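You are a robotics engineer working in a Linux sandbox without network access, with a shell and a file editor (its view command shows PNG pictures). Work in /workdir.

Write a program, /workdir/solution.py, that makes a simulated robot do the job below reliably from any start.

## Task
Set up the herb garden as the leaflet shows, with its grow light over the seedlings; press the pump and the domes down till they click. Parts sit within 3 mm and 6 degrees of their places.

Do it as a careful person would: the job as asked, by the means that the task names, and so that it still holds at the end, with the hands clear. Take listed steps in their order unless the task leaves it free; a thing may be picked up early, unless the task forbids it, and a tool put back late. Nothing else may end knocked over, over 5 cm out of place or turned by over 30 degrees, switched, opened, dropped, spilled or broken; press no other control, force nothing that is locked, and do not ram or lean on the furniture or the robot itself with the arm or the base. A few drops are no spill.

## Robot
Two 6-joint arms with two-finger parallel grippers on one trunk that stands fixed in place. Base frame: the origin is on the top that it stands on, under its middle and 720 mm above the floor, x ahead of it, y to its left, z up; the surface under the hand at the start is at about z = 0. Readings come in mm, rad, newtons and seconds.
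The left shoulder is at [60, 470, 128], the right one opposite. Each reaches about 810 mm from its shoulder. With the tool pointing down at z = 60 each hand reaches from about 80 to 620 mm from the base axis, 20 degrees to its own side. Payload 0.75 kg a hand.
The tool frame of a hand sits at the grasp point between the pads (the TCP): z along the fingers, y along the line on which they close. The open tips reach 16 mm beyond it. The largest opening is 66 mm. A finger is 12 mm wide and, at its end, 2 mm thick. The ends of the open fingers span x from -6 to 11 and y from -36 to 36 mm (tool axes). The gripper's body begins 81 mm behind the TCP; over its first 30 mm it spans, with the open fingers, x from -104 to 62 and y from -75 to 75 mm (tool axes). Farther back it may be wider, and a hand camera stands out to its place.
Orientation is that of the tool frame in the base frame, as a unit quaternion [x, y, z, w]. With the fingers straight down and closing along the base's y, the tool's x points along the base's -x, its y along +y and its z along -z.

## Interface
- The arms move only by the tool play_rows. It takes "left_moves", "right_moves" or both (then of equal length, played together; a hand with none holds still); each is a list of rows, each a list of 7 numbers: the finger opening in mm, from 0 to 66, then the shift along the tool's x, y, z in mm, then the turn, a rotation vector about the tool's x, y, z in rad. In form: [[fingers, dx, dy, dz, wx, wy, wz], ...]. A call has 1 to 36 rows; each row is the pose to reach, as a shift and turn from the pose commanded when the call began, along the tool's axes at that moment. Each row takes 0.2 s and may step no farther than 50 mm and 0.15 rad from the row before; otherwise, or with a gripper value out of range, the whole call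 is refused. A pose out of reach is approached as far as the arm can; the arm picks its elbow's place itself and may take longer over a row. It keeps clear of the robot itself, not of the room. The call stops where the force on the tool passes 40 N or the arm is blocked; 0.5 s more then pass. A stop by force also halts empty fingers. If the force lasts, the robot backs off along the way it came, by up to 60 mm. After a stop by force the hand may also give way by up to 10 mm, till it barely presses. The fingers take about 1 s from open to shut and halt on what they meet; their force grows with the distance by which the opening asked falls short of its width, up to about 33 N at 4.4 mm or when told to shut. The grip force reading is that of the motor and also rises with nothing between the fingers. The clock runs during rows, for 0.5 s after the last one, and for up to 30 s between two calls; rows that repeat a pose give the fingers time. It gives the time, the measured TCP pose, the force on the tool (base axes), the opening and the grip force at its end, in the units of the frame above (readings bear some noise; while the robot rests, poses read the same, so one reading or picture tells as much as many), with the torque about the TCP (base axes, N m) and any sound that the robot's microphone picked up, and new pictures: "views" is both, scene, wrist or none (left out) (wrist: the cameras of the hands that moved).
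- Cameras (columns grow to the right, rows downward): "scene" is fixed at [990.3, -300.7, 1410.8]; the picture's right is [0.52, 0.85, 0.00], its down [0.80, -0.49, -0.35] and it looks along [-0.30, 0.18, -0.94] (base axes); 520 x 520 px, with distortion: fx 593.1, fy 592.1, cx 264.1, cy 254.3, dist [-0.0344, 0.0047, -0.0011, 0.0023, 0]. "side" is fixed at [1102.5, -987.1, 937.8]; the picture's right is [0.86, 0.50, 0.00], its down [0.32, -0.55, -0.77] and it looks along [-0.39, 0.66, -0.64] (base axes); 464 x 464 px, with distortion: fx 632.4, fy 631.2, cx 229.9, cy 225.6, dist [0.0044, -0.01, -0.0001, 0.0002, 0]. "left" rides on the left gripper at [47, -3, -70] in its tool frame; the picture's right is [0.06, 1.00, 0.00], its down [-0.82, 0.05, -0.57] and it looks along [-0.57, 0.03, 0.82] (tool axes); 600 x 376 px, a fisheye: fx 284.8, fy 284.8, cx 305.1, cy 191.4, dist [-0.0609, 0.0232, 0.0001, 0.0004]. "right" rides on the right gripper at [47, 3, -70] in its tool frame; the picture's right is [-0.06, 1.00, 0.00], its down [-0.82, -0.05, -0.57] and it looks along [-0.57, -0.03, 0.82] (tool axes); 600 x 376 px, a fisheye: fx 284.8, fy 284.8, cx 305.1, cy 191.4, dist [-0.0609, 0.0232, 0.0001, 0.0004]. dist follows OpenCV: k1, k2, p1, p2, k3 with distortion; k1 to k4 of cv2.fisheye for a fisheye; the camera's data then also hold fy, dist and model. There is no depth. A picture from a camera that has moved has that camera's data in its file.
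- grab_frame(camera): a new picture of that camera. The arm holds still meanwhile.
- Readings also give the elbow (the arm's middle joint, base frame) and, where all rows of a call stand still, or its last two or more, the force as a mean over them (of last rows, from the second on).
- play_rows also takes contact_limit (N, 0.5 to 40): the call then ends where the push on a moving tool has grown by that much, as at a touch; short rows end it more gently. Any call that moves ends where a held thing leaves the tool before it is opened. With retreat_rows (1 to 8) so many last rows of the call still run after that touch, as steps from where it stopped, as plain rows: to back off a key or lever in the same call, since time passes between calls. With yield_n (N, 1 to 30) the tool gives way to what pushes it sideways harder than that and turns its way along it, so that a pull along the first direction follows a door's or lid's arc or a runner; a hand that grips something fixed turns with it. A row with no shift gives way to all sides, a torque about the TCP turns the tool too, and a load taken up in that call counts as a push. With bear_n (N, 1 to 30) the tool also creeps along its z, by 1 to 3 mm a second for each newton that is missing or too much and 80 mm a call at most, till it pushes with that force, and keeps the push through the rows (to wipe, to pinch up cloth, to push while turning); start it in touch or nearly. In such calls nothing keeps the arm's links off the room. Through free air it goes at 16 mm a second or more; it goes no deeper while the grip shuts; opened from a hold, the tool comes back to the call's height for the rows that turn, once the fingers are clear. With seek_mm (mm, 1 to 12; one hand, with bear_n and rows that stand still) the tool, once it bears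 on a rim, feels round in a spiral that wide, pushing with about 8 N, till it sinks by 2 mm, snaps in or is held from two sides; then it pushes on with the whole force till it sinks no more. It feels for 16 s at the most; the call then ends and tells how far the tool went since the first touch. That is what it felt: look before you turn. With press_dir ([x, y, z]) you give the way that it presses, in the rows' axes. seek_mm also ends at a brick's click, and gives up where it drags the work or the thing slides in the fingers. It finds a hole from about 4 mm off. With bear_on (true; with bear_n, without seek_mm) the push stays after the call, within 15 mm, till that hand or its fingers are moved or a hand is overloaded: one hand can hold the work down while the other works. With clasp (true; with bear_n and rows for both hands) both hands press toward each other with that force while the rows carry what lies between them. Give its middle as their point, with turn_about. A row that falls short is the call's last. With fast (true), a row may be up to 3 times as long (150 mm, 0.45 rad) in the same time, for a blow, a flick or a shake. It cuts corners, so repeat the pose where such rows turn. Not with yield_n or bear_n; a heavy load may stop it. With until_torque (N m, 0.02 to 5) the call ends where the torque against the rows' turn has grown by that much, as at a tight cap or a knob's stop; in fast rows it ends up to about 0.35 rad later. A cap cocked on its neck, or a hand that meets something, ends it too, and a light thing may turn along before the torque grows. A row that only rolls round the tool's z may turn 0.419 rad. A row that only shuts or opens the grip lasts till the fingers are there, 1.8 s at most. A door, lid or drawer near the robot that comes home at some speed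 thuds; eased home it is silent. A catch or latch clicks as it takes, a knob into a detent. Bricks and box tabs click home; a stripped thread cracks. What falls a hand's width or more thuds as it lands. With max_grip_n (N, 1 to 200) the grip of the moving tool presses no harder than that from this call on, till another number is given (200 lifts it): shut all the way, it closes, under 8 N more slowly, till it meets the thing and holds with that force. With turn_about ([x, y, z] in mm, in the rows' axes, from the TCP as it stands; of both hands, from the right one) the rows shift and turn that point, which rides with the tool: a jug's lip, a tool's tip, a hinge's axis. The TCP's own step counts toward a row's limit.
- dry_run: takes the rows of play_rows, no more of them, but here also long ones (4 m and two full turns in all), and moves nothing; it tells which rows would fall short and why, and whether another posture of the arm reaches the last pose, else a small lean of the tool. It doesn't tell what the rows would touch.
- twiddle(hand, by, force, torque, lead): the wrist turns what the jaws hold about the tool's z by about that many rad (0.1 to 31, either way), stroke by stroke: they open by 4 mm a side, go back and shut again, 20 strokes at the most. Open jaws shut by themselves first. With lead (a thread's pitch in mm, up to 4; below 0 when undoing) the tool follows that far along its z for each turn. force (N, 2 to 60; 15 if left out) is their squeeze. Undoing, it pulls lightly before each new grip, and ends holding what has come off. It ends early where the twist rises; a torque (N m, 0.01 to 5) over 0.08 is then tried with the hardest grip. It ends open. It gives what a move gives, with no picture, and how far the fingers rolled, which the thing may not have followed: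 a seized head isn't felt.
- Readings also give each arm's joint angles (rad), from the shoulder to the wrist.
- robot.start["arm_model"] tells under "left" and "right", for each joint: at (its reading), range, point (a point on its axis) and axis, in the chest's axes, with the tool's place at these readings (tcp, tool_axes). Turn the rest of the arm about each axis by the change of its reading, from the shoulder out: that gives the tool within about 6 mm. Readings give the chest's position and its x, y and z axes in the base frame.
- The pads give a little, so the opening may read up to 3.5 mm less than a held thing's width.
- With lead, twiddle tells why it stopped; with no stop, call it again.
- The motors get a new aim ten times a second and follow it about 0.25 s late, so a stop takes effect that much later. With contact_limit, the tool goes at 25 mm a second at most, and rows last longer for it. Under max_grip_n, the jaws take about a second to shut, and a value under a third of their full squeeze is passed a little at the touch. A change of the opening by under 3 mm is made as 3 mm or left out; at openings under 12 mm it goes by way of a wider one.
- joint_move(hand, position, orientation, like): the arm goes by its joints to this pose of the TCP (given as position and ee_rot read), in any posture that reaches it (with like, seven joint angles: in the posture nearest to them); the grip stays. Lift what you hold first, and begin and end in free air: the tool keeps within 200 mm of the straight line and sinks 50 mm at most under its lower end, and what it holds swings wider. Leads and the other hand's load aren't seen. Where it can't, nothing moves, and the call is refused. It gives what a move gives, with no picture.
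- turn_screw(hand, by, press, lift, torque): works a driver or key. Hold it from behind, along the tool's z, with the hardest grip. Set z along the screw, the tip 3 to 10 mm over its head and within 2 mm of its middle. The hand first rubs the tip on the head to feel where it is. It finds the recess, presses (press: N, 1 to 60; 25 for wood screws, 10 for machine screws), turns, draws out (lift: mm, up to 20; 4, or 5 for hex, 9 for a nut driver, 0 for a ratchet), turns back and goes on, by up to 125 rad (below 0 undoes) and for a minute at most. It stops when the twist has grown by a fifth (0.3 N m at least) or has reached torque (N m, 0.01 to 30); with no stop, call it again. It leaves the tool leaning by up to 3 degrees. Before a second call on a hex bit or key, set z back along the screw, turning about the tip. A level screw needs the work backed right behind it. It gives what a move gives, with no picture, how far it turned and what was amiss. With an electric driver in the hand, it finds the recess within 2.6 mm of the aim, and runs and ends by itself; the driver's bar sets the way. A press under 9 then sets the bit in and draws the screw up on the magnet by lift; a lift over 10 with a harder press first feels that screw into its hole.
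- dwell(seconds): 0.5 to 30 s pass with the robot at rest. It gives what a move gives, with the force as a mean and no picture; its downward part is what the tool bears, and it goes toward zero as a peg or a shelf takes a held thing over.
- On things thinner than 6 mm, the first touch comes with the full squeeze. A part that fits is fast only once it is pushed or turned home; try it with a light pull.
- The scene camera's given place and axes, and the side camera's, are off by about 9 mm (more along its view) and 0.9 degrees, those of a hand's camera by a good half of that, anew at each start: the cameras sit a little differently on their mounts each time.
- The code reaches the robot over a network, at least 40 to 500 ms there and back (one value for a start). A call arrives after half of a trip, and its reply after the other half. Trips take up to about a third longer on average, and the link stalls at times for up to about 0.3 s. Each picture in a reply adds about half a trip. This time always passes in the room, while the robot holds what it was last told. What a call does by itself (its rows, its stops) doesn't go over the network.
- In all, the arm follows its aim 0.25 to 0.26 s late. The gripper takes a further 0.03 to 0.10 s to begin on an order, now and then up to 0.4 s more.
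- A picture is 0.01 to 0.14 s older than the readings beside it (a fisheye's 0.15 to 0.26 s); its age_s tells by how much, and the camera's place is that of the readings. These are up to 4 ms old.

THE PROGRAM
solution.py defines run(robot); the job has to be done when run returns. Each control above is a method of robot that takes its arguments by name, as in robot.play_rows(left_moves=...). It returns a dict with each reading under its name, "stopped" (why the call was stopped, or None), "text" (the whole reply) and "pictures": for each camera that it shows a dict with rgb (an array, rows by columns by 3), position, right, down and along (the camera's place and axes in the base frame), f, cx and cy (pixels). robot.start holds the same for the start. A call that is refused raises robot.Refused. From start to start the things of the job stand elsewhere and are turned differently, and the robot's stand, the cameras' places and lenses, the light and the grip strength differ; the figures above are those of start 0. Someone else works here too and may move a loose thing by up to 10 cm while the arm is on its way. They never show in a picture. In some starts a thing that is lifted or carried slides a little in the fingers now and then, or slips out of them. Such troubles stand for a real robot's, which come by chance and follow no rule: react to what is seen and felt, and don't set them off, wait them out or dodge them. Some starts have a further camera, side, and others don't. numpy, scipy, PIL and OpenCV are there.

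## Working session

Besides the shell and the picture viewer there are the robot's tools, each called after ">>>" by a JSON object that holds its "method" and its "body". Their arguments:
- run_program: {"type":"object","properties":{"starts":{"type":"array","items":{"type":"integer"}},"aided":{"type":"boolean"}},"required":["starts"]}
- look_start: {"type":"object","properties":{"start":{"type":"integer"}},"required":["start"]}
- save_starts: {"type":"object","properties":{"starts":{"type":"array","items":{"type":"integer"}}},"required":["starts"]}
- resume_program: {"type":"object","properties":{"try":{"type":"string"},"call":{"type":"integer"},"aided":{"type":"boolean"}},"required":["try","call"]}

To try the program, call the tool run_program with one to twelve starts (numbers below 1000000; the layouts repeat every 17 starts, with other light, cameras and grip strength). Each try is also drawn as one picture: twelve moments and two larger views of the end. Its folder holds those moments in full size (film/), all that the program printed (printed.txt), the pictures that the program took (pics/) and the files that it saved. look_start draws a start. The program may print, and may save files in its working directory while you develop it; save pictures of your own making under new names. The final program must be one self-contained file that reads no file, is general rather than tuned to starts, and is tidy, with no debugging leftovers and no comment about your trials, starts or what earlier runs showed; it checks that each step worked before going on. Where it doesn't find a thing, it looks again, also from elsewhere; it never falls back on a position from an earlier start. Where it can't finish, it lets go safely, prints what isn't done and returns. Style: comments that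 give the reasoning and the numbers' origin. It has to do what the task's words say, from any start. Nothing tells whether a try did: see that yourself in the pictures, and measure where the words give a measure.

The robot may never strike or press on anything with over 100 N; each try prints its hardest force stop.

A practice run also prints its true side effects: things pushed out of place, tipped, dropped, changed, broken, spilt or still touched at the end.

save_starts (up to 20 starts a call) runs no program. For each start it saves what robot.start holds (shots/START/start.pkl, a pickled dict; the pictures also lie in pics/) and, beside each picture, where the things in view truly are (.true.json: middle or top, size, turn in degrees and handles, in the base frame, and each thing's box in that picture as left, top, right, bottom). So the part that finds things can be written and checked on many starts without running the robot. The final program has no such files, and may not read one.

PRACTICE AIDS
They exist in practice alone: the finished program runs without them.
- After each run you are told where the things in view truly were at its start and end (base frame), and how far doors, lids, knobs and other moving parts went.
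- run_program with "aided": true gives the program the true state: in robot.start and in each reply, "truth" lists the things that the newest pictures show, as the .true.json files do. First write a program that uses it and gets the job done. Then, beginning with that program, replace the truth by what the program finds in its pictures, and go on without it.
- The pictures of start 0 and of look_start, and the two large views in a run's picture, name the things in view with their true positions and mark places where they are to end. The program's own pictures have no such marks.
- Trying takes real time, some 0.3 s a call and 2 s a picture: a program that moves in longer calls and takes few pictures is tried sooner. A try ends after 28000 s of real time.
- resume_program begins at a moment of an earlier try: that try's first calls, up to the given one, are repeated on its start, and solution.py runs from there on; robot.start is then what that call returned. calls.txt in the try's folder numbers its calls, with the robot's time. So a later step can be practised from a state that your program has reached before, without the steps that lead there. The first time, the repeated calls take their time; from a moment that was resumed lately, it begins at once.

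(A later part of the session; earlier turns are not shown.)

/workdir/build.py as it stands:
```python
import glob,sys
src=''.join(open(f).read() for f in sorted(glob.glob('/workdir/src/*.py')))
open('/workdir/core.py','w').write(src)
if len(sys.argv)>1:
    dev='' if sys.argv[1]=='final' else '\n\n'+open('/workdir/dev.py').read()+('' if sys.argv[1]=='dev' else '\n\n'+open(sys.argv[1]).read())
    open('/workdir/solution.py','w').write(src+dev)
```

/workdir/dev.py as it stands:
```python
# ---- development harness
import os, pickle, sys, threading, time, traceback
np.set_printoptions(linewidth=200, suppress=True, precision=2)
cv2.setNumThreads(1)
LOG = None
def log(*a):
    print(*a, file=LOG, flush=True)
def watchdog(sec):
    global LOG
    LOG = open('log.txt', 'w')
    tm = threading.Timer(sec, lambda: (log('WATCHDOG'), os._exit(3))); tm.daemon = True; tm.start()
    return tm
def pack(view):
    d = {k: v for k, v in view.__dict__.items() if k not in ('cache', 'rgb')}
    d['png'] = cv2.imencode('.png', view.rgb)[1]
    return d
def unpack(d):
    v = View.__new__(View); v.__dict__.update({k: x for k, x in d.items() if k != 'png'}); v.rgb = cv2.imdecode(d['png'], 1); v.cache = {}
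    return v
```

```bash
cd /workdir && cat src/70_planning*
```

```text
# ---------------------------------------------------------------- planning

MARGIN = 12.0       # free space round a travelling arm, which cuts corners by some millimetres
BOARD = 8.0         # the boards on which the parts are laid out are this thick
# The links as balls: how far along the line from shoulder to elbow (-1 to 0) and on to the wrist (0 to 1), how far
# aside, and the radius. They are flat, and widest at the elbow with its two motors.
BALLS = np.array([(along, sign * 26, 25) for along in np.arange(-0.5, 0, 0.1) for sign in (1, -1)]
                 + [(along, sign * (30 - 45 * along), 30) for along in np.arange(0, 0.65, 0.09) for sign in (1, -1)]
                 + [(0.72, 0, 45), (0.82, 0, 45), (0.91, 0, 36), (1, 0, 35)])
SWEEP = np.array([650, 650, 500, 280, 280, 130])       # how far from each joint's axis the arm reaches
CONTACT = np.array([2.5, 0, 10])        # the middle of the pads' ends, in the tool's frame
LENS = np.array([47.0, 0, -70])         # and the camera's place


def strain(q):
    """How awkward postures are: infinite near a joint's limit, a stretched elbow or a straight wrist."""
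    bend = q[..., 2] - CRANK
    fine = ((q > JOINT_LOW + 0.12) & (q < JOINT_HIGH - 0.12)).all(-1) & (bend > 0.25) & (q[..., 4] > 0.25) & (np.abs(q[..., 3]) < 2.3)
    return np.where(fine, ramp(bend, 0.6, 0.25) + 0.6 * ramp(q[..., 4], 0.6, 0.25)
                    + 0.15 * np.abs(q[..., 3]) + 0.3 * ramp(np.abs(q[..., 5]), 2, 3), np.inf)


def raised(side, q, height):
    """The posture with the hand so much higher: straight up, or else swung up at the shoulder."""
    tool = forward(side, q)
    straight = joints_for(side, shifted(tool, height * Z))
    if strain(straight) < 1.2 and np.abs(straight - q).max() < 1:
        return straight
    return q - [0, height / norm((tool[:3, 3] - SHOULDER[side])[:2]), 0, 0, 0, 0]


def random_tools(random, side, target, count):
    """Tool poses, yet to be placed, that lean more or less the way from the shoulder to a target, at any roll."""
    toward = target - SHOULDER[side]
    angles = random.uniform([-1.4, -0.4, -np.pi], [1.4, 1.5, np.pi], (count, 3)) + [np.arctan2(toward[1], toward[0]), 0, 0]
    tools = np.tile(np.eye(4), (count, 1, 1))
    tools[:, :3, :3] = Rotation.from_euler("ZYZ", angles * [1, -1, 1] + [0, np.pi, 0]).as_matrix()
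    return tools


class Bench:
    """The table with what stands on it, and the two arms."""

    def __init__(self, robot):
        self.robot = robot
        self.arms = {side: Arm(robot, side) for side in SIDES}
        self.things = []
        self.table = 0.0
        self.random = np.random.default_rng(0)

    def other(self, arm):
        return self.arms["left" if arm.side == "right" else "right"]

    def gaps(self, side, postures, opening, obstacles, load=None, floor=None):
        """For each posture, the least free space round the arm and its load (a thing and its pose in the hand)."""
        chains = [chain(side, q) for q in postures]
        tools = np.array([tool for tool, _, _ in chains])
        skin = hand_shape(round(opening)).skin
        spare = np.where(skin[:, 2] < -60, 2.0, 0)       # the gripper's body is known less well than its fingers
        if load:
            skin, spare = np.vstack([skin, apply(load[1], load[0].shape.skin)]), np.r_[spare, np.zeros(len(load[0].shape.skin))]
        skin = skin @ tools[:, :3, :3].transpose(0, 2, 1) + tools[:, None, :3, 3]
        shares = np.c_[np.maximum(-BALLS[:, 0], 0), 1 - np.abs(BALLS[:, 0]), np.maximum(BALLS[:, 0], 0), BALLS[:, 1]]
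        balls = shares @ np.array([[*points[::2], axes[1]] for _, points, axes in chains])
        gaps = np.minimum((skin[..., 2] - spare).min(1) - (self.table + BOARD if floor is None else floor), 25)
        # The robot won't bring a hand up to the box on which its arm stands.
        gaps = np.minimum(gaps, np.maximum(np.abs(skin - SHOULDER[side])[..., :2].max(-1) - 108, skin[..., 2] - 135).min(1))
        for points, thickness, cap in ((skin, spare, 27), (balls, BALLS[:, 2], 70)):
            low, high = points.min(1) - cap, points.max(1) + cap
            for thing in obstacles:
                corners = thing.corners
                near = ((low < corners.max(0)) & (high > corners.min(0))).all(1)
                if near.any():
                    gaps[near] = np.minimum(gaps[near], (thing.distance(points[near], cap) - thickness).min(1))
        if load and load[0].kind in BALANCE:
            in_hand = np.array([local(tool @ load[1], centres) for tool, centres in zip(tools, balls)])
            gaps = np.minimum(gaps, (load[0].shape.distance(in_hand) - BALLS[:, 2]).min(1))
        return gaps

    def arm_gaps(self, arm, postures):
        obstacles = [thing for thing in self.things if thing is not arm.held] + self.other(arm).pieces()
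        return self.gaps(arm.side, postures, arm.opening, obstacles, arm.held and (arm.held, arm.in_hand))

    def route(self, arm, goal):
        """A free path to a posture, or None. Low and plain ways come first, so that what slips does not fall far."""
        side, start, known = arm.side, arm.q, {}
        ends = list(zip((start, goal), self.arm_gaps(arm, [start, goal])))
        if ends[1][1] < -2.5:       # more than an error of measurement
            return None

        def rows(way):
            path = []
            for a, b in itertools.pairwise(way):
                key = a.tobytes() + b.tobytes()
                if key not in known:
                    known[key] = self.stretch(arm, a, b, ends)
                if known[key] is None:
                    return None
                path += known[key]
            return path

        for a, b in sorted(itertools.product((0, 30, 60, 100, 150, 210), repeat=2), key=lambda pair: sum(pair) + 0.3 * max(pair)):
            path = rows([start, raised(side, start, a), raised(side, goal, b), goal])
            if path is not None:
                return path
        # Else a tree of random steps grows from either end, till the two see each other.
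        trees = [[[start]], [[goal]]]
        for step in range(500):
            tree, other = trees[step % 2], trees[1 - step % 2]
            way = tree[int(len(tree) * self.random.random() ** 0.5)]
            if self.random.random() < 4 / (step / 10 + 5):
                tool = forward(side, way[-1])
                new = joints_for(side, shifted(tool, self.random.uniform(0, 90) * Z - self.random.uniform(0, 120) * tool[:3, 2]))
            else:
                new = way[-1] + self.random.random() * (0.5 * (other[-1][-1] - way[-1]) + self.random.normal(0, [0.3, 0.3, 0.4, 0.6, 0.5, 0.8]))
            if np.isinf(strain(new)) or rows([way[-1], new]) is None:
                continue
            tree.append(way + [new])
            nearest = min(other, key=lambda branch: np.abs(branch[-1] - new) @ SWEEP)
            if rows([new, nearest[-1]]) is not None:
                way = (tree[-1] + nearest[::-1])[::-1 if step % 2 else 1]
                for i in range(len(way) - 2, 0, -1):
                    if rows([way[i - 1], way[i + 1]]) is not None:
                        del way[i]
                return rows(way)
        return None

    def stretch(self, arm, a, b, ends):
        """The rows from one posture to another, shorter where space is tight; None if they aren't free."""
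        sweep = np.abs(b - a) @ SWEEP * (1.5 if arm.held and arm.held.kind in BALANCE else 1)
        if sweep < 0.5:
            return []
        shares = np.linspace(0, 1, int(sweep / 30) + 3)
        postures = a + np.outer(shares, b - a)
        tools = np.array([forward(arm.side, q) for q in postures])
        places = tools[:, :3, 3]
        # Near its ends a path need be no freer than they are.
        wanted = np.min([np.minimum(gap - 2 + 0.05 * norm(places - forward(arm.side, q)[:3, 3]), MARGIN) for q, gap in ends], 0)
        gaps = np.zeros(len(postures))
        for chunk in (np.s_[2::4], np.s_[0::4], np.s_[1::2]):       # most ways fail at the first few postures
            gaps[chunk] = self.arm_gaps(arm, postures[chunk])
            if (gaps[chunk] < wanted[chunk]).any():
                return None
        turns = norm(np.diff(tools[:, :3, :3], axis=0).reshape(-1, 9)) / np.sqrt(2)
        rows = np.maximum(norm(np.diff(places, axis=0)) / np.clip(1.6 * gaps[1:], 12, 38), turns / 0.125)
        rows = np.r_[0, np.cumsum(rows)]
        return [a + share * (b - a) for share in np.interp(np.linspace(0, rows[-1], int(rows[-1]) + 2)[1:], rows, shares)] + [b]

    def vantages(self, arm, subject, points, distance, earlier, steep):
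        """Postures, best first, from which the camera sees a subject's points, and not as in the earlier views."""
        target = points.mean(0)
        tools = random_tools(self.random, arm.side, target, 700)
        sights = tools[:, :3, :3] @ arm.camera[:3, :3] @ unit([0, -0.3, 1])     # the fingers fill the picture's lower half
        stretch = 1 + 0.6 * self.random.random(len(tools)) ** 2
        eyes = target - sights * distance * stretch[:, None]
        tools[:, :3, 3] = eyes - tools[:, :3, :3] @ arm.camera[:3, 3]
        postures = joints_for(arm.side, tools)
        costs = 0.3 * strain(postures) + 0.25 * np.abs(postures - arm.q).max(1) + 1.5 * stretch + (angle_between(sights, -Z) - steep) ** 2
        for view in earlier:
            costs += 2 * ramp(angle_between(sights, target - view.place), 1.1, 0)
        blinds = [thing for thing in self.things + self.other(arm).pieces() if thing not in (subject, arm.held) and thing.kind != "unknown"]
        order = np.argsort(costs)[:min(200, np.isfinite(costs).sum())]
        costs = [costs[i] + 3 * hidden(eyes[i], points, blinds + [Thing(arm.held.kind, tools[i] @ arm.in_hand)] if arm.held else blinds).mean()
                 for i in order]
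        for i in order[np.argsort(costs)]:
            if self.arm_gaps(arm, postures[i:i + 1])[0] > MARGIN + 2:
                yield postures[i]


def opening_for(width):
    return min(OPEN, width + 16)


@functools.cache
def grasps_of(kind):
    """Every tool pose (in the part's frame) in which the hand can close on the part, with width and cost."""
    shape, found = SHAPES[kind], []
    leans = np.arange(0, 140, 7.5) if kind in ROUND else np.arange(-180, 180, 15 if kind == "light" else 7.5)
    for (site, closing, width, depth, cost), lean, flip in itertools.product(GRIPS[kind], leans * DEG, (1, -1)):
        along = turn(closing * lean) @ (X if closing[2] else -Z)
        axes = np.c_[np.cross(flip * closing, along), flip * closing, along]
        grasp = pose(site - axes @ [CONTACT[0], 0, 16 - depth], axes)
        shut, wide = hand_shape(round(width + 1)).skin, hand_shape(round(opening_for(width))).skin
        gaps = [shape.distance(apply(grasp, shut)) + np.where(shut[:, 2] < -60, -5, 1),
                shape.distance(apply(grasp, wide)) - 1, shape.distance(apply(grasp, wide - 20 * Z)) - 1,
                shape.distance(apply(grasp, [LENS])) - 30]      # any closer, the part would blind the camera
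        if min(map(np.min, gaps)) > 0:
            found.append((grasp, width, cost + (0 if kind == "light" else 0.5 * lean ** 2)))
    return tuple(map(np.array, zip(*found)))


def twins_of(kind):
    """The turns about a part's upright axis that leave it the same."""
    count = 24 if kind in ROUND else 2 if kind == "pump" else 1
    return np.array([pose(axes=rot_z(2 * np.pi * k / count)) for k in range(count)])


def lift_for(kind, grasp, width):
    """How far above its place a part has to be let go, for the fingers' sake."""
    if kind not in GUARD:
        return 0.0
    return max(0.0, GUARD[kind] + 3 - apply(grasp, hand_shape(round(width), False).corners)[:, 2].min())


BACK = 35.0         # a hand comes at a part from this far back, and leaves the same way
BACKED = pose(-BACK * Z)
LIFT = 25.0


def parting(kind, width):
    """How far the fingers open in the garden, where there is little room. The light leans a little once it is free."""
    return opening_for(width) if kind == "light" else min(OPEN, width + 9)


def cramp(gap):
    """The cost of having only so much room round the hand."""
    return 1.2 * ramp(gap, 9, 1)


class Station:
    """A pose of a part, and what it costs to hold it there with each arm, grasp and twin (an entry). The
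    costs begin as those of the postures; the room round the hand is checked only for those that get chosen."""

    def __init__(self, bench, part, frame, grasps, final=False):
        self.bench, self.part, self.pose, self.final = bench, part, frame, final
        self.grasps, self.widths, self.own_costs = grasps
        self.rise = CLEAR[part.kind] if final else LIFT
        self.tools = frame @ twins_of(part.kind)[None] @ self.grasps[:, None]
        lifts = np.array([lift_for(part.kind, *pair) if final else 0 for pair in zip(self.grasps, self.widths)])[:, None]
        up = self.tools + pose(self.rise * Z) - np.eye(4)
        self.tools[..., 2, 3] += lifts
        self.floor = min(apply(frame, part.shape.corners)[:, 2].min() + 1, bench.table + BOARD)
        # In the garden the hand leaves upward, unless the light's bar is in the way.
        away = up if final and part.kind != "light" else self.tools @ BACKED
        self.postures = np.array([joints_for(side, np.array([self.tools, away, up])) for side in SIDES])
        self.costs = strain(self.postures).max(1) + self.own_costs[:, None] + (lifts / 22) ** 2
        self.costs[np.abs(self.postures - self.postures[:, :1]).max((1, 4)) > 0.9] = np.inf
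        self.costs += 0.3 * (1 + self.tools[..., 2, 2]) + turning_load(part.kind, frame, self.tools)
        if final and part.kind == "light":          # held by its bar, it would tilt in the fingers and jam
            self.costs += 3 * ((self.grasps @ pose(CONTACT))[:, 2, 3, None] > 190)
        if final and part.kind != "deck":           # the hand's camera should look toward the part's foot
            cameras = self.grasps @ bench.arms["right"].mount
            self.costs += 0.8 * ramp(angle_between(cameras[:, :3, 2], -cameras[:, :3, 3]), 0.4, 0.7)[:, None]
        # The room between the hand and the table is quickly worked out for all entries, and rules out most.
        self.headroom = self.tools[..., 2, 3] - self.floor + np.array(
            [(tools[:, 2, :3] @ hand_shape(round(parting(part.kind, width))).corners.T).min(1) for tools, width in zip(self.tools, self.widths)])
        self.costs += np.where(self.headroom > -2, cramp(self.headroom), np.inf)
        self.checked = np.zeros(self.costs.shape, bool)

    def check(self, entry, least=1.0):
        """Add what the lack of room costs."""
        side, grasp, twin = entry
        self.checked[entry] = True
        obstacles = [thing for thing in self.bench.things if thing is not self.part]
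        tool, width, gap = self.tools[grasp, twin], self.widths[grasp], np.inf
        openings = (parting(self.part.kind, width) if self.final else opening_for(width), width)
        for end, opening in zip(self.postures[side, 1:, grasp, twin], openings):
            if gap > least:
                path = joints_for(SIDES[side], np.array([tool, *line(tool, forward(SIDES[side], end), 24)]))
                gap = min(gap, self.bench.gaps(SIDES[side], path, opening, obstacles, floor=self.floor).min())
        self.costs[entry] += cramp(gap) - cramp(self.headroom[grasp, twin]) if gap > least else np.inf

    def best(self, side, grasp):
        return side, grasp, int(self.costs[side, grasp].argmin())

    def choose(self, side):
        """The best entry for an arm and the first grasp, or None. What was planned with may have come out
        a little differently, so the room may be less than a plan asks for."""
        for _ in range(self.costs.shape[2] + 1):
            entry = self.best(SIDES.index(side), 0)
            if np.isinf(self.costs[entry]):
                break
            if self.checked[entry]:
                return entry
            self.check(entry, least=-2.0)
        return None


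def turning_load(kind, frame, tools):
    """The cost of a long part's weight, which turns it most easily round the line on which the fingers close."""
    if kind not in BALANCE:
        return 0.0
    torque = np.cross(apply(frame, BALANCE[kind]) - (tools[..., :3, 3] + tools[..., :3, :3] @ CONTACT), Z)
    return (np.sum(torque * tools[..., :3, 1], -1) / 60) ** 2 + (norm(torque) / 120) ** 2


LEG = 2.0       # the cost of setting a part down and taking it anew


def cheapest(start, spots, end):
    """The cheapest checked chain of at most five legs: a list of (station, entry, station, entry), and its cost."""
    stations = [start, *spots, end]
    least = np.array([station.costs.min(2).ravel() for station in stations])
    legs = (least[:, None] + least[None]).min(2) + LEG
    for _ in range(4000):
        np.fill_diagonal(legs, 0)
        totals = [legs[0]]      # what it costs to get to each station in at most 1, 2, ... legs
        while len(totals) < 5:
            totals.append((totals[-1][:, None] + legs).min(0))
        if np.isinf(totals[-1][-1]):
            break
        stops = [len(stations) - 1]
        for before in totals[-2::-1]:
            stops.append((before + legs[:, stops[-1]]).argmin())
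        stops = list(dict.fromkeys([0, *stops[::-1]]))
        chain_, unchecked = [], []
        for i, j in itertools.pairwise(stops):
            side, grasp = np.unravel_index((least[i] + least[j]).argmin(), start.costs.shape[:2])
            chain_.append((stations[i], stations[i].best(side, grasp), stations[j], stations[j].best(side, grasp)))
            unchecked += [k_entry for k_entry in ((i, chain_[-1][1]), (j, chain_[-1][3])) if not stations[k_entry[0]].checked[k_entry[1]]]
        if not unchecked:
            return chain_, totals[-1][-1]
        # The first and the last station are common to all chains, so what they rule out is ruled out for good.
        k, entry = min(unchecked, key=lambda pair: 0 < pair[0] < len(stations) - 1)
        stations[k].check(entry)
        least[k] = stations[k].costs.min(2).ravel()
        legs[k] = legs[:, k] = (least[k] + least).min(1) + LEG
    return None, np.inf


def spots_for(bench, part, tank, grasps, anywhere):
    """Stations at which a part can be set down. The table is bare along the tank's two sides; anywhere
    else a board's edge may lie under the part, which only flat parts don't mind."""
    obstacles = [thing for thing in bench.things if thing is not part]
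    places = apply(tank.pose, [(x, sign * y, 0) for x in (-65, 0, 65) for sign in (1, -1) for y in (105, 130, 155)])
    if anywhere:
        ends = [thing.centre[1] for thing in bench.things if thing.kind in LEVEL] + [-330, 330]
        places = np.vstack([places, bench.random.uniform([300, min(ends), bench.table], [610, max(ends), bench.table], (150, 3))])
    bare = np.arange(len(places)) < 18
    room = np.min([thing.distance(places + 25 * Z, 90) for thing in obstacles], 0) - 0.05 * np.abs(places[:, 0] - 350) + 40 * bare
    chosen = []
    for i in np.argsort(-room):
        if places[i, 0] < 630 and all(norm(places[i] - places[j]) > (50 if bare[i] else 80) for j in chosen):
            chosen.append(i)
    spots = []
    for i, rest in itertools.product(chosen[:12 if anywhere else 4], RESTS[part.kind][:3 if part.kind == "pump" else 2]):
        upright = abs(rest[2, 2]) > 0.99
        for yaw in [0] if upright and part.kind in ROUND else np.arange(8) * np.pi / (8 if upright and part.kind == "pump" else 4):
            frame = resting(part.kind, rot_z(yaw) @ rest, places[i])
            skin = apply(frame, part.shape.skin)
            if skin[:, 0].max() < 670 and min(thing.distance(skin, 20).min() for thing in obstacles) > MARGIN:
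                spots.append(Station(bench, part, frame, grasps))
                spots[-1].costs += 0.3 * (not upright) + (not bare[i]) * (2 if upright and part.kind in ROUND else 0.5)
    return spots


def plan_for(bench, part, tank, start, end):
    """The first leg of the cheapest way from the start to the end, or None."""
    grasps = start.grasps, start.widths, start.own_costs
    legs, cost = cheapest(start, [], end)
    for anywhere, enough in ((False, 2 * LEG + 1.5), (True, 12)):
        if cost > enough and (part.kind != "light" or anywhere):
            legs, cost = min((legs, cost), cheapest(start, spots_for(bench, part, tank, grasps, anywhere), end), key=lambda plan: plan[1])
    return legs, cost


def hand_over_for(bench, part, start, end):
    """For a part too long to be turned on the table: the cheapest pose in the air at which one hand can
    pass it to the other. Gives the entries at the start and at the end, that pose and the cost."""
    usable = []
    for station in (start, end):
        order = np.array(np.unravel_index(np.argsort(station.costs, None), station.costs.shape)).T
        for entry in order[:min(260, np.isfinite(station.costs).sum())]:
            if not station.checked[tuple(entry)]:
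                station.check(tuple(entry))
        usable.append([entry for entry in map(tuple, order) if station.checked[entry] and np.isfinite(station.costs[entry])][:60])
    if not all(usable):
        return None
    frames = np.tile(np.eye(4), (900, 1, 1))
    frames[:, :3, :3] = Rotation.random(len(frames), rng=bench.random).as_matrix()
    frames[:, :3, 3] = bench.random.uniform([330, -120, 250], [520, 120, 380], (len(frames), 3)) - frames[:, :3, :3] @ part.middle
    costs, postures = [], []
    for station, entries in zip((start, end), usable):
        tools = np.array([frames @ station.grasps[grasp] for _, grasp, _ in entries])
        postures.append(np.array([joints_for(SIDES[entry[0]], np.array([tool, tool @ BACKED]))
                                  for entry, tool in zip(entries, tools)]))
        load = np.array([turning_load(part.kind, frame, tools[:, k]) for k, frame in enumerate(frames)]).T
        travel = np.abs(postures[-1][:, 0] - np.array([station.postures[side, 0, grasp, twin] for side, grasp, twin in entries])[:, None]).sum(-1)
        costs.append(strain(postures[-1]).max(1) + load + 0.06 * np.nan_to_num(travel) + np.array([station.costs[entry] for entry in entries])[:, None])
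    pairs = []
    for (i, giver), (j, taker) in itertools.product(*map(enumerate, usable)):
        if giver[0] != taker[0] and norm(start.grasps[giver[1], :3, 3] - end.grasps[taker[1], :3, 3]) > 55:
            pairs += [(costs[0][i, k] + costs[1][j, k], i, j, k) for k in np.argsort(costs[0][i] + costs[1][j])[:2]]
    obstacles = [thing for thing in bench.things if thing is not part]
    for cost, i, j, k in sorted(pair for pair in pairs if np.isfinite(pair[0]))[:400]:
        giver, taker = usable[0][i], usable[1][j]
        giving = arm_pieces(SIDES[giver[0]], postures[0][i, 0, k], opening_for(start.widths[giver[1]]))
        if (bench.gaps(SIDES[taker[0]], postures[1][j, :, k], opening_for(end.widths[taker[1]]), obstacles + giving).min() > 20
                and bench.gaps(SIDES[giver[0]], postures[0][i, :, k], OPEN, obstacles, (part, inverse(start.grasps[giver[1]]))).min() > 20):
            return giver, taker, frames[k], cost + 2 * LEG
    return None


STROKE = 40.0       # how far a fingertip pushes a part that is boxed in


def stroke_for(bench, side, part, tank):
    """The tool's poses at the beginning and the end of a push with shut fingers that gains a part the most room; or None."""
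    obstacles = [thing for thing in bench.things if thing is not part]

    def room(points):
        return np.min([thing.distance(points, 90) for thing in obstacles], 0)

    # Fingertips close to the part, each with a way that leads into it and takes it neither into something nor to the table's edge.
    skin, count = apply(part.pose, part.shape.skin), 40000
    floor = skin[:, 2].min() + 1
    tips = bench.random.choice(skin, count) + bench.random.normal(0, 6, (count, 3))
    tips = tips[(np.abs(part.distance(tips, 20) - 7) < 2.5) & (tips[:, 2] > floor + 5) & (room(tips) > 3)]
    ways = unit(bench.random.normal(0, [1, 1, 0], (len(tips), 3)))
    depths = -np.min([part.distance(tips + travel * ways, 20) for travel in (10, 14, 18, 22)], 0)
    gains = np.array([room(part.centre + travel * ways) for travel in (8, STROKE)]) - room(part.centre[None])
    good = (depths > 1.5) & (gains > [[-1.5], [-4]]).all(0) & (part.centre[0] + STROKE * ways[:, 0] < max(620, part.centre[0]))
    costs = 0.6 * ramp(depths, 6, 1) - gains[1] / STROKE - 0.5 * ways @ unit((part.centre - tank.centre) * [1, 1, 0])
    if not good.any():
        return None
    chosen = bench.random.choice(np.flatnonzero(good), 8000)
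    begins = random_tools(bench.random, side, part.centre, len(chosen))
    begins[:, :3, 3] = tips[chosen] - begins[:, :3, :3] @ [CONTACT[0], 0, 14]
    ends = begins.copy()
    ends[:, :3, 3] += STROKE * ways[chosen]
    postures = joints_for(side, np.array([begins @ BACKED, begins, ends, ends @ BACKED]))
    costs = costs[chosen] + 0.3 * strain(postures).max(0) + np.where(np.ptp(postures, axis=0).max(1) < 0.9, 0, np.inf)
    order = np.argsort(costs)[:np.isfinite(costs).sum()]
    for some in np.array_split(order, len(order) // 100 + 1) if len(order) else ():
        for i in some[bench.gaps(side, postures[1, some], 0, obstacles + [part], floor=floor) > 1]:
            ways_in, way_on = np.linspace(postures[0, i], postures[1, i], 4), [*np.linspace(postures[1, i], postures[2, i], 4), postures[3, i]]
            if min(bench.gaps(side, ways_in, 0, obstacles + [part], floor=floor).min(), bench.gaps(side, way_on, 0, obstacles, floor=floor).min()) > 1:
                return begins[i], ends[i]
    return None
```

```bash
cd /workdir && python3 build.py e7.py && sed -n 228,238p runs/018_start1008/calls.txt | cut -c1-200
```

```text
228 466.6 s play_rows
229 466.7 s grab_frame
230 471.2 s play_rows
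231 471.3 s grab_frame
232 475.4 s play_rows
233 475.5 s grab_frame
234 481.3 s play_rows
235 481.4 s grab_frame
236 486.4 s play_rows
237 487.6 s play_rows
238 491.3 s play_rows
```

>>> {"method": "resume_program", "body": {"try": "018_start1008", "call": 234}}

```text
start 1008: the program ran to its end; ended at 914 s after 221 calls; force stops 0; side effects: none; picture: runs/020_start1008/film.png
truly, at the start (base frame, mm): herb garden tank middle [479.0, 87.0, 43.0], turned 80.0 degrees; level float middle [592.0, -191.0, 61.0], turned 89.0 degrees; garden deck middle [408.0, -237.0, 26.0], turned 89.0 degrees; net pot middle [565.0, -432.0, 23.0], turned 14.0 degrees; basil seedling middle [626.0, 282.0, 38.0], turned -52.0 degrees; net pot middle [519.0, -239.0, 36.0], turned 89.0 degrees; basil seedling middle [650.0, 419.0, 19.0], turned 66.0 degrees; net pot middle [650.0, -59.0, 23.0], turned -66.0 degrees; basil seedling middle [608.0, 532.0, 46.0], turned -85.0 degrees; grow light middle [452.0, 421.0, 17.0], turned 86.0 degrees; water pump middle [612.0, -265.0, 24.0], turned -30.0 degrees; seedling dome middle [454.0, 373.0, 39.0], turned 86.0 degrees; seedling dome middle [415.0, 450.0, 39.0], turned 86.0 degrees; seedling dome middle [465.0, 521.0, 39.0], turned 86.0 degrees; herb garden leaflet middle [190.0, 24.0, 133.0], turned 98.0 degrees; deck board middle [483.0, -238.0, 8.0], turned 89.0 degrees
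truly, at the end (base frame, mm): herb garden tank middle [480.0, 86.0, 43.0], turned 80.0 degrees; level float middle [534.0, 195.0, 59.0], turned -146.0 degrees; garden deck middle [408.0, -237.0, 26.0], turned 89.0 degrees; net pot middle [565.0, -432.0, 23.0], turned 14.0 degrees; basil seedling middle [626.0, 282.0, 38.0], turned -52.0 degrees; net pot middle [519.0, -239.0, 36.0], turned 89.0 degrees; basil seedling middle [650.0, 419.0, 19.0], turned 66.0 degrees; net pot middle [650.0, -59.0, 23.0], turned -66.0 degrees; basil seedling middle [608.0, 532.0, 46.0], turned -85.0 degrees; grow light middle [452.0, 421.0, 17.0], turned 86.0 degrees; water pump middle [483.0, 100.0, 22.0], turned 80.0 degrees; seedling dome middle [454.0, 373.0, 39.0], turned 86.0 degrees; seedling dome middle [415.0, 450.0, 39.0], turned 86.0 degrees; seedling dome middle [465.0, 521.0, 39.0], turned 86.0 degrees; herb garden leaflet middle [190.0, 24.0, 133.0], turned 98.0 degrees; deck board middle [483.0, -238.0, 8.0], turned 89.0 degrees
END Trouble('dev stop')
['pump 914']
```

```bash
cd /workdir && cut -c1-190 runs/020_start1008/log.txt | grep -v "fit#" | head -120
```

```text
 143    0 ######## step 2 pump cpu 1
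 143    0 =plan [R [[ 0.8 -0.  26.3] ?] [[347.2  56.    1.2] None]]
 143    0 lift R pump[ 613.8 -273.    24.6] [[ 0.8 -0.  26.3] ?]
 151  499   find_again pump[ 613.8 -273.    24.6]
 160  521    search pump None
 160  521    search pump None
 169  543    search pump None
 169  543    search pump None
 233  679    search pump [348. -73.  17.] 0.83 up -0.94
 233  679   !! grip Trouble('the pump was not where it had been')
 233  679  !! lift Trouble('the pump was not where it had been')
 233  679 TROUBLE the pump was not where it had been; trying again
 233  679 recover pump[348.3 -72.8  17. ] [0. 0. 6.] False
 233  679 =plan [L [[-9.3  0.   0. ] ?] [[307.4 410.7  23.5] None]]
 233  679 lift L pump[348.3 -72.8  17. ] [[-9.3  0.   0. ] ?]
 239  700   !! grip Trouble("a place is out of the left arm's reach")
 239  700  !! lift Trouble("a place is out of the left arm's reach")
 239  700 TROUBLE a place is out of the left arm's reach; trying again
 239  700 recover pump[347.9 -72.1  15. ] [0. 0. 6.] False
 239  700 =plan [R [[-9.3  0.  10. ] ?] [[ 301.2 -270.3   23.5] None]]
 239  700 lift R pump[347.9 -72.1  15. ] [[-9.3  0.  10. ] ?]
 254  736  =grip opening 29.1 lean 14 camup 0.2 at [-1.  0. 16.]
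 256  738 set_down R [ 301.2 -270.3   23.5]
 266  753  =lower False [1.6 0.7 5.2]
 269  756 =plan [R [[-6.4  0.  12.6] ?] [[347.2  40.5  21.2] None]]
 269  756 lift R pump[ 303.2 -253.8   21.9] [[-6.4  0.  12.6] ?]
 280  783  =grip opening 29.1 lean 22 camup 0.4 at [ 2.  0. 19.]
 282  785 set_down R [347.2  40.5  21.2]
 289  796  =lower False [0.1 1.2 8.8]
 292  800 =plan [L [[-6.9  0.  22.8] ?] [[359.5 119.8   1.4] None]]
 292  800 lift L pump[348.3  57.4  23.6] [[-6.9  0.  22.8] ?]
 305  829  =grip opening 29.1 lean 52 camup -0.8 at [ 1.  0. 16.]
 307  831 set_down L [359.5 119.8   1.4]
 315  846  =lower False [ 1.9 -1.2  6. ]
 318  850 =plan [L [[ 2.5  0.  26. ] ?] None]
 318  850 lift L pump[360.7 118.5  15.8] [[ 2.5  0.  26. ] ?]
 328  866  =grip opening 29.1 lean 0 camup 0.0 at [ 0.  0. 16.]
 330  868 insert L [0. 0. 6.]
 332  875  =watch 1
 334  875  =sight off [  2.5   7.2 127.5] tilt [ 9.2 -5.5  0.4] w 29.1 slip [ 0.2 -0.5 -0.1]
 337  877  =sight off [-0.6  1.1 22.5] tilt [ 0.6 -0.2 -0.4] w 29.1 slip [ 0.2 -0.6 -0.3]
 340  881  enter L [0. 0. 6.] [[0.6 0.5 1.3 0.9 1.  2. ]] 6
 343  883   =sight off [-2.4 -1.2 11.9] tilt [-0.2  1.1 -0.1] w 29.1 slip [0.5 0.9 0.9]
 349  891   tap [0.5 0.2 2.8]
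 349  891   =reached 1.8
 350  892    =lower False [0.5 0.1 5.1]
 351  894    =push -7.0 [487.3  92.4  35.9] F[2.5, -2.0, 6.4]
 352  895    =push -12.0 [487.   92.5  35.7] F[-0.6, 1.1, 9.0]
 353  896    =push -16.0 [487.1  92.5  35.7] F[-6.5, 5.4, 10.7]
 354  898    =push -20.0 [486.8  92.8  35.3] F[0.8, -0.2, 16.6]
 355  899       REPLY None ['heard: snap']
 355  899    =push -24.0 [486.7  92.7  34.9] F[4.9, -5.5, 22.3]
 356  900   =press_home True h 2.4
 364  914 =sits True off [ 0.2  0.  -0.3] tilt [-0.2  0.1  0.5] 
Traceback (most recent call last):
  File "solution.py", line 2603, in run
    G.work(); G.withdraw(); print('DONE',G.undone())
    ~~~~~~^^
  File "solution.py", line 2413, in work
    self.install(kind, pose(place + LEVEL[kind] * Z))
    ~~~~~~~~~~~~^^^^^^^^^^^^^^^^^^^^^^^^^^^^^^^^^^^^^
  File "solution.py", line 2570, in install
    if k>STOP_AFTER: raise Trouble('dev stop')
                     ^^^^^^^^^^^^^^^^^^^^^^^^^
<run_path>.Trouble: dev stop

 364  914 cpu 34.360592506
```

```bash
cd /workdir && python3 build.py e5.py
```

```text
(no output)
```

>>> {"method": "run_program", "body": {"starts": [1013,1014,1016,1017,1018,1024,1025]}}

```text
start 1013: the program ran to its end; ended at 1845 s after 880 calls; force stops 0; side effects: none; picture: runs/021_start1013/film.png
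truly, at the start (base frame, mm): herb garden tank middle [510.0, 67.0, 43.0], turned 95.0 degrees; level float middle [583.0, -190.0, 61.0], turned 90.0 degrees; garden deck middle [340.0, -266.0, 23.0], turned 4.0 degrees; net pot middle [535.0, -425.0, 23.0], turned -2.0 degrees; basil seedling middle [612.0, 292.0, 46.0], turned 170.0 degrees; net pot middle [450.0, -423.0, 23.0], turned -148.0 degrees; basil seedling middle [653.0, 333.0, 19.0], turned 128.0 degrees; net pot middle [471.0, -147.0, 36.0], turned -103.0 degrees; basil seedling middle [621.0, 534.0, 38.0], turned 169.0 degrees; grow light middle [464.0, 389.0, 17.0], turned 90.0 degrees; water pump middle [606.0, -277.0, 24.0], turned -42.0 degrees; seedling dome middle [470.0, 342.0, 39.0], turned 90.0 degrees; seedling dome middle [425.0, 416.0, 39.0], turned 90.0 degrees; seedling dome middle [634.0, 452.0, 35.0], turned -157.0 degrees
truly, at the end (base frame, mm): herb garden tank middle [509.0, 69.0, 43.0], turned 95.0 degrees; level float middle [532.0, 188.0, 59.0], turned -160.0 degrees; garden deck middle [509.0, 82.0, 87.0], turned 95.0 degrees; net pot middle [503.0, 149.0, 68.0], turned 142.0 degrees; basil seedling middle [514.0, 14.0, 82.0], turned 149.0 degrees; net pot middle [508.0, 81.0, 68.0], turned 30.0 degrees; basil seedling middle [508.0, 82.0, 82.0], turned -180.0 degrees; net pot middle [513.0, 15.0, 68.0], turned -168.0 degrees; basil seedling middle [503.0, 148.0, 82.0], turned 130.0 degrees; grow light middle [510.0, 54.0, 135.0], turned 95.0 degrees; water pump middle [507.0, 83.0, 22.0], turned -85.0 degrees; seedling dome middle [513.0, 15.0, 114.0], turned -133.0 degrees; seedling dome middle [508.0, 81.0, 114.0], turned 69.0 degrees; seedling dome middle [503.0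, 149.0, 114.0], turned 165.0 degrees; seedling board middle [475.0, 390.0, 4.0], turned 90.0 degrees; deck board middle [475.0, -240.0, 8.0], turned 90.0 degrees
DONE []
['floa 154', 'pump 175', 'deck 231', 'pot 137', 'pot 93', 'pot 68', 'seed 89', 'seed 122', 'seed 68', 'dome 96', 'dome 78', 'dome 82', 'ligh 287']

start 1014: the program ran to its end; ended at 1376 s after 794 calls; force stops 0; side effects: none; picture: runs/021_start1014/film.png
truly, at the start (base frame, mm): herb garden tank middle [500.0, 18.0, 43.0], turned 96.0 degrees; level float middle [575.0, -248.0, 61.0], turned 102.0 degrees; garden deck middle [406.0, -335.0, 26.0], turned 102.0 degrees; net pot middle [638.0, -476.0, 23.0], turned -123.0 degrees; basil seedling middle [632.0, 247.0, 38.0], turned 121.0 degrees; net pot middle [562.0, -329.0, 36.0], turned 176.0 degrees; basil seedling middle [543.0, 333.0, 46.0], turned 90.0 degrees; net pot middle [492.0, -232.0, 36.0], turned -118.0 degrees; basil seedling middle [543.0, 405.0, 46.0], turned 90.0 degrees; grow light middle [457.0, 311.0, 17.0], turned 90.0 degrees; water pump middle [562.0, -186.0, 24.0], turned -49.0 degrees; seedling dome middle [623.0, 374.0, 36.0], turned 42.0 degrees; seedling dome middle [418.0, 337.0, 39.0], turned 90.0 degrees; seedling dome middle [463.0, 411.0, 39.0], turned 90.0 degrees; herb garden leaflet middle [163.0, 63.0, 133.0], turned 92.0 degrees; seedling board middle [468.0, 311.0, 4.0], turned 90.0 degrees
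truly, at the end (base frame, mm): herb garden tank middle [500.0, 18.0, 43.0], turned 96.0 degrees; level float middle [521.0, 137.0, 59.0], turned -87.0 degrees; garden deck middle [497.0, 33.0, 87.0], turned 96.0 degrees; net pot middle [490.0, 101.0, 68.0], turned 0.0 degrees; basil seedling middle [504.0, -33.0, 82.0], turned 68.0 degrees; net pot middle [503.0, -34.0, 68.0], turned -165.0 degrees; basil seedling middle [498.0, 33.0, 82.0], turned 64.0 degrees; net pot middle [497.0, 32.0, 68.0], turned -8.0 degrees; basil seedling middle [490.0, 100.0, 82.0], turned 58.0 degrees; grow light middle [501.0, 4.0, 135.0], turned 96.0 degrees; water pump middle [498.0, 32.0, 22.0], turned -84.0 degrees; seedling dome middle [497.0, 32.0, 114.0], turned 3.0 degrees; seedling dome middle [503.0, -34.0, 114.0], turned -128.0 degrees; seedling dome middle [490.0, 101.0, 114.0], turned 57.0 degrees; seedling board middle [468.0, 311.0, 4.0], turned 90.0 degrees; deck board middle [480.0, -320.0, 8.0], turned 102.0 degrees
DONE []
['floa 148', 'pump 110', 'deck 141', 'pot 66', 'pot 64', 'pot 101', 'seed 76', 'seed 62', 'seed 59', 'dome 84', 'dome 72', 'dome 84', 'ligh 161']

start 1016: the program ran to its end; ended at 1619 s after 839 calls; force stops 0; side effects: none; picture: runs/021_start1016/film.png
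truly, at the start (base frame, mm): herb garden tank middle [497.0, 36.0, 43.0], turned 93.0 degrees; level float middle [602.0, -220.0, 61.0], turned 93.0 degrees; garden deck middle [375.0, -331.0, 23.0], turned -49.0 degrees; net pot middle [582.0, -458.0, 23.0], turned -9.0 degrees; basil seedling middle [660.0, 318.0, 19.0], turned 71.0 degrees; net pot middle [620.0, -149.0, 36.0], turned -30.0 degrees; basil seedling middle [550.0, 362.0, 46.0], turned 90.0 degrees; net pot middle [544.0, -210.0, 36.0], turned -163.0 degrees; basil seedling middle [631.0, 216.0, 38.0], turned -149.0 degrees; grow light middle [464.0, 339.0, 17.0], turned 90.0 degrees; water pump middle [577.0, -312.0, 24.0], turned 117.0 degrees; seedling dome middle [470.0, 292.0, 39.0], turned 90.0 degrees; seedling dome middle [425.0, 366.0, 39.0], turned 90.0 degrees; seedling dome middle [470.0, 440.0, 39.0], turned 90.0 degrees; herb garden leaflet middle [170.0, 94.0, 133.0], turned 94.0 degrees; seedling board middle [475.0, 340.0, 4.0], turned 90.0 degrees
truly, at the end (base frame, mm): herb garden tank middle [497.0, 36.0, 43.0], turned 93.0 degrees; level float middle [523.0, 155.0, 59.0], turned 156.0 degrees; garden deck middle [495.0, 51.0, 87.0], turned 93.0 degrees; net pot middle [493.0, 119.0, 68.0], turned 108.0 degrees; basil seedling middle [498.0, -18.0, 82.0], turned 26.0 degrees; net pot middle [495.0, 51.0, 68.0], turned -15.0 degrees; basil seedling middle [493.0, 117.0, 82.0], turned 61.0 degrees; net pot middle [498.0, -17.0, 68.0], turned -115.0 degrees; basil seedling middle [495.0, 50.0, 82.0], turned -163.0 degrees; grow light middle [498.0, 22.0, 135.0], turned 93.0 degrees; water pump middle [496.0, 50.0, 22.0], turned -86.0 degrees; seedling dome middle [498.0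, -17.0, 114.0], turned 168.0 degrees; seedling dome middle [495.0, 51.0, 114.0], turned -104.0 degrees; seedling dome middle [493.0, 119.0, 114.0], turned 46.0 degrees; seedling board middle [475.0, 340.0, 4.0], turned 90.0 degrees; deck board middle [497.0, -275.0, 8.0], turned 93.0 degrees
DONE []
['floa 160', 'pump 207', 'deck 115', 'pot 72', 'pot 63', 'pot 67', 'seed 127', 'seed 94', 'seed 64', 'dome 86', 'dome 104', 'dome 120', 'ligh 182']

start 1017: the program ran to its end; ended at 1601 s after 842 calls; force stops 0; side effects: none; picture: runs/021_start1017/film.png
truly, at the start (base frame, mm): herb garden tank middle [492.0, 68.0, 43.0], turned 92.0 degrees; level float middle [567.0, -209.0, 61.0], turned 95.0 degrees; garden deck middle [322.0, -316.0, 23.0], turned 163.0 degrees; net pot middle [582.0, -369.0, 36.0], turned 34.0 degrees; basil seedling middle [613.0, 279.0, 46.0], turned -146.0 degrees; net pot middle [571.0, -76.0, 23.0], turned -169.0 degrees; basil seedling middle [550.0, 412.0, 46.0], turned 90.0 degrees; net pot middle [474.0, -137.0, 36.0], turned -169.0 degrees; basil seedling middle [550.0, 484.0, 46.0], turned 90.0 degrees; grow light middle [464.0, 389.0, 17.0], turned 90.0 degrees; water pump middle [619.0, -209.0, 20.0], turned 169.0 degrees; seedling dome middle [470.0, 342.0, 39.0], turned 90.0 degrees; seedling dome middle [425.0, 416.0, 39.0], turned 90.0 degrees; seedling dome middle [633.0, 473.0, 35.0], turned 180.0 degrees; herb garden leaflet middle [186.0, 20.0, 133.0], turned 90.0 degrees; seedling board middle [475.0, 390.0, 4.0], turned 90.0 degrees
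truly, at the end (base frame, mm): herb garden tank middle [489.0, 69.0, 43.0], turned 92.0 degrees; level float middle [519.0, 188.0, 59.0], turned 157.0 degrees; garden deck middle [488.0, 85.0, 87.0], turned 92.0 degrees; net pot middle [489.0, 18.0, 68.0], turned 65.0 degrees; basil seedling middle [490.0, 19.0, 82.0], turned -177.0 degrees; net pot middle [485.0, 153.0, 68.0], turned -170.0 degrees; basil seedling middle [488.0, 85.0, 82.0], turned 51.0 degrees; net pot middle [487.0, 85.0, 68.0], turned 121.0 degrees; basil seedling middle [486.0, 153.0, 82.0], turned 42.0 degrees; grow light middle [490.0, 55.0, 135.0], turned 92.0 degrees; water pump middle [489.0, 83.0, 22.0], turned -89.0 degrees; seedling dome middle [489.0, 18.0, 114.0], turned -150.0 degrees; seedling dome middle [487.0, 85.0, 114.0], turned 136.0 degrees; seedling dome middle [485.0, 153.0, 114.0], turned 136.0 degrees; seedling board middle [475.0, 390.0, 4.0], turned 90.0 degrees; deck board middle [464.0, -267.0, 8.0], turned 95.0 degrees
DONE []
['floa 146', 'pump 130', 'deck 153', 'pot 127', 'pot 88', 'pot 66', 'seed 87', 'seed 70', 'seed 64', 'dome 94', 'dome 115', 'dome 90', 'ligh 211']

start 1018: the program ran to its end; ended at 1458 s after 793 calls; force stops 0; side effects: none; picture: runs/021_start1018/film.png
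truly, at the start (base frame, mm): herb garden tank middle [494.0, -20.0, 43.0], turned 101.0 degrees; level float middle [613.0, -288.0, 61.0], turned 86.0 degrees; garden deck middle [350.0, -373.0, 23.0], turned 170.0 degrees; net pot middle [396.0, -254.0, 36.0], turned -18.0 degrees; basil seedling middle [545.0, 302.0, 46.0], turned 99.0 degrees; net pot middle [614.0, -526.0, 23.0], turned 35.0 degrees; basil seedling middle [624.0, 334.0, 38.0], turned 32.0 degrees; net pot middle [593.0, -227.0, 36.0], turned 107.0 degrees; basil seedling middle [626.0, 410.0, 38.0], turned 35.0 degrees; grow light middle [452.0, 338.0, 17.0], turned 99.0 degrees; water pump middle [535.0, -366.0, 24.0], turned 174.0 degrees; seedling dome middle [466.0, 292.0, 39.0], turned 99.0 degrees; seedling dome middle [410.0, 358.0, 39.0], turned 99.0 degrees; seedling dome middle [442.0, 438.0, 39.0], turned 99.0 degrees; herb garden leaflet middle [180.0, -10.0, 133.0], turned 90.0 degrees; seedling board middle [463.0, 340.0, 4.0], turned 99.0 degrees
truly, at the end (base frame, mm): herb garden tank middle [494.0, -20.0, 43.0], turned 101.0 degrees; level float middle [504.0, 101.0, 59.0], turned 35.0 degrees; garden deck middle [491.0, -5.0, 87.0], turned 101.0 degrees; net pot middle [504.0, -71.0, 68.0], turned -10.0 degrees; basil seedling middle [505.0, -71.0, 82.0], turned 128.0 degrees; net pot middle [477.0, 63.0, 68.0], turned -179.0 degrees; basil seedling middle [490.0, -4.0, 82.0], turned -3.0 degrees; net pot middle [490.0, -4.0, 68.0], turned 124.0 degrees; basil seedling middle [477.0, 62.0, 82.0], turned -5.0 degrees; grow light middle [496.0, -34.0, 135.0], turned 101.0 degrees; water pump middle [491.0, -6.0, 22.0], turned -79.0 degrees; seedling dome middle [504.0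, -71.0, 114.0], turned -166.0 degrees; seedling dome middle [490.0, -4.0, 114.0], turned -100.0 degrees; seedling dome middle [477.0, 63.0, 114.0], turned 33.0 degrees; seedling board middle [463.0, 340.0, 4.0], turned 99.0 degrees; deck board middle [502.0, -331.0, 8.0], turned 86.0 degrees
DONE []
['floa 117', 'pump 90', 'deck 163', 'pot 73', 'pot 66', 'pot 63', 'seed 80', 'seed 63', 'seed 64', 'dome 177', 'dome 88', 'dome 80', 'ligh 180']

start 1024: the program ran to its end; ended at 1613 s after 885 calls; force stops 0; side effects: none; picture: runs/021_start1024/film.png
truly, at the start (base frame, mm): herb garden tank middle [476.0, 80.0, 43.0], turned 93.0 degrees; level float middle [571.0, -187.0, 61.0], turned 95.0 degrees; garden deck middle [413.0, -370.0, 20.0], turned -83.0 degrees; net pot middle [574.0, -364.0, 36.0], turned 36.0 degrees; basil seedling middle [589.0, 496.0, 46.0], turned -84.0 degrees; net pot middle [430.0, -152.0, 36.0], turned -17.0 degrees; basil seedling middle [293.0, 337.0, 19.0], turned 103.0 degrees; net pot middle [508.0, -122.0, 36.0], turned -79.0 degrees; basil seedling middle [611.0, 411.0, 46.0], turned -142.0 degrees; grow light middle [462.0, 397.0, 17.0], turned 101.0 degrees; water pump middle [579.0, -287.0, 24.0], turned 95.0 degrees; seedling dome middle [477.0, 351.0, 39.0], turned 101.0 degrees; seedling dome middle [419.0, 415.0, 39.0], turned 101.0 degrees; seedling dome middle [449.0, 497.0, 39.0], turned 101.0 degrees; herb garden leaflet middle [176.0, -28.0, 133.0], turned 89.0 degrees; seedling board middle [473.0, 399.0, 4.0], turned 101.0 degrees
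truly, at the end (base frame, mm): herb garden tank middle [475.0, 80.0, 43.0], turned 93.0 degrees; level float middle [501.0, 199.0, 59.0], turned -140.0 degrees; garden deck middle [474.0, 94.0, 87.0], turned 93.0 degrees; net pot middle [477.0, 26.0, 68.0], turned 113.0 degrees; basil seedling middle [471.0, 163.0, 82.0], turned 175.0 degrees; net pot middle [474.0, 94.0, 68.0], turned 59.0 degrees; basil seedling middle [478.0, 26.0, 82.0], turned -94.0 degrees; net pot middle [471.0, 163.0, 68.0], turned 7.0 degrees; basil seedling middle [475.0, 93.0, 82.0], turned -166.0 degrees; grow light middle [476.0, 66.0, 135.0], turned 93.0 degrees; water pump middle [474.0, 94.0, 22.0], turned 94.0 degrees; seedling dome middle [477.0, 26.0, 114.0], turned -107.0 degrees; seedling dome middle [474.0, 94.0, 114.0], turned 73.0 degrees; seedling dome middle [471.0, 163.0, 114.0], turned 76.0 degrees; seedling board middle [473.0, 399.0, 4.0], turned 101.0 degrees; deck board middle [467.0, -246.0, 8.0], turned 95.0 degrees
DONE []
['floa 145', 'pump 136', 'deck 170', 'pot 162', 'pot 72', 'pot 62', 'seed 84', 'seed 79', 'seed 63', 'dome 97', 'dome 84', 'dome 74', 'ligh 235']

start 1025: the program ran to its end; ended at 2090 s after 1040 calls; force stops 0; side effects: none; picture: runs/021_start1025/film.png
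truly, at the start (base frame, mm): herb garden tank middle [479.0, 87.0, 43.0], turned 80.0 degrees; level float middle [592.0, -191.0, 61.0], turned 89.0 degrees; garden deck middle [408.0, -237.0, 26.0], turned 89.0 degrees; net pot middle [565.0, -432.0, 23.0], turned 14.0 degrees; basil seedling middle [626.0, 282.0, 38.0], turned -52.0 degrees; net pot middle [519.0, -239.0, 36.0], turned 89.0 degrees; basil seedling middle [650.0, 419.0, 19.0], turned 66.0 degrees; net pot middle [650.0, -59.0, 23.0], turned -66.0 degrees; basil seedling middle [608.0, 532.0, 46.0], turned -85.0 degrees; grow light middle [452.0, 421.0, 17.0], turned 86.0 degrees; water pump middle [612.0, -265.0, 24.0], turned -30.0 degrees; seedling dome middle [454.0, 373.0, 39.0], turned 86.0 degrees; seedling dome middle [415.0, 450.0, 39.0], turned 86.0 degrees; seedling dome middle [465.0, 521.0, 39.0], turned 86.0 degrees; herb garden leaflet middle [190.0, 24.0, 133.0], turned 98.0 degrees; seedling board middle [463.0, 421.0, 4.0], turned 86.0 degrees
truly, at the end (base frame, mm): herb garden tank middle [478.0, 87.0, 43.0], turned 80.0 degrees; level float middle [532.0, 196.0, 59.0], turned -147.0 degrees; garden deck middle [482.0, 102.0, 87.0], turned 80.0 degrees; net pot middle [481.0, 103.0, 68.0], turned -172.0 degrees; basil seedling middle [482.0, 103.0, 82.0], turned -80.0 degrees; net pot middle [469.0, 36.0, 68.0], turned 133.0 degrees; basil seedling middle [470.0, 35.0, 82.0], turned -55.0 degrees; net pot middle [493.0, 170.0, 68.0], turned 148.0 degrees; basil seedling middle [493.0, 169.0, 82.0], turned -125.0 degrees; grow light middle [476.0, 73.0, 135.0], turned 80.0 degrees; water pump middle [481.0, 101.0, 22.0], turned -100.0 degrees; seedling dome middle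 [469.0, 36.0, 114.0], turned -151.0 degrees; seedling dome middle [481.0, 103.0, 114.0], turned 56.0 degrees; seedling dome middle [493.0, 170.0, 114.0], turned 77.0 degrees; seedling board middle [463.0, 421.0, 4.0], turned 86.0 degrees; deck board middle [483.0, -238.0, 8.0], turned 89.0 degrees
DONE []
['floa 165', 'pump 145', 'deck 192', 'pot 132', 'pot 88', 'pot 76', 'seed 149', 'seed 70', 'seed 76', 'dome 91', 'dome 86', 'dome 91', 'ligh 559']
```

```bash
cd /workdir; grep TROUBLE runs/021*/log.txt | cut -c1-160; grep -c snap runs/021*/log.txt; grep -h REPLY runs/021*/log.txt | grep -v snap | cut -c1-200 | head -30
```

```text
runs/021_start1013/log.txt: 185  408 TROUBLE the pump was not where it had been; trying again
runs/021_start1013/log.txt: 289  612 TROUBLE the tank has moved; trying again
runs/021_start1014/log.txt: 403  717 TROUBLE the pot was not where it had been; trying again
runs/021_start1016/log.txt: 189  421 TROUBLE the pump was not where it had been; trying again
runs/021_start1024/log.txt: 346  620 TROUBLE the fingers missed the pot; trying again
runs/021_start1025/log.txt: 236  523 TROUBLE the deck lies otherwise than it seemed; trying again
runs/021_start1025/log.txt: 937 1916 TROUBLE the light won't go in; trying again
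runs/021_start1013/log.txt:4
runs/021_start1014/log.txt:4
runs/021_start1016/log.txt:4
runs/021_start1017/log.txt:4
runs/021_start1018/log.txt:4
runs/021_start1024/log.txt:4
runs/021_start1025/log.txt:4
```

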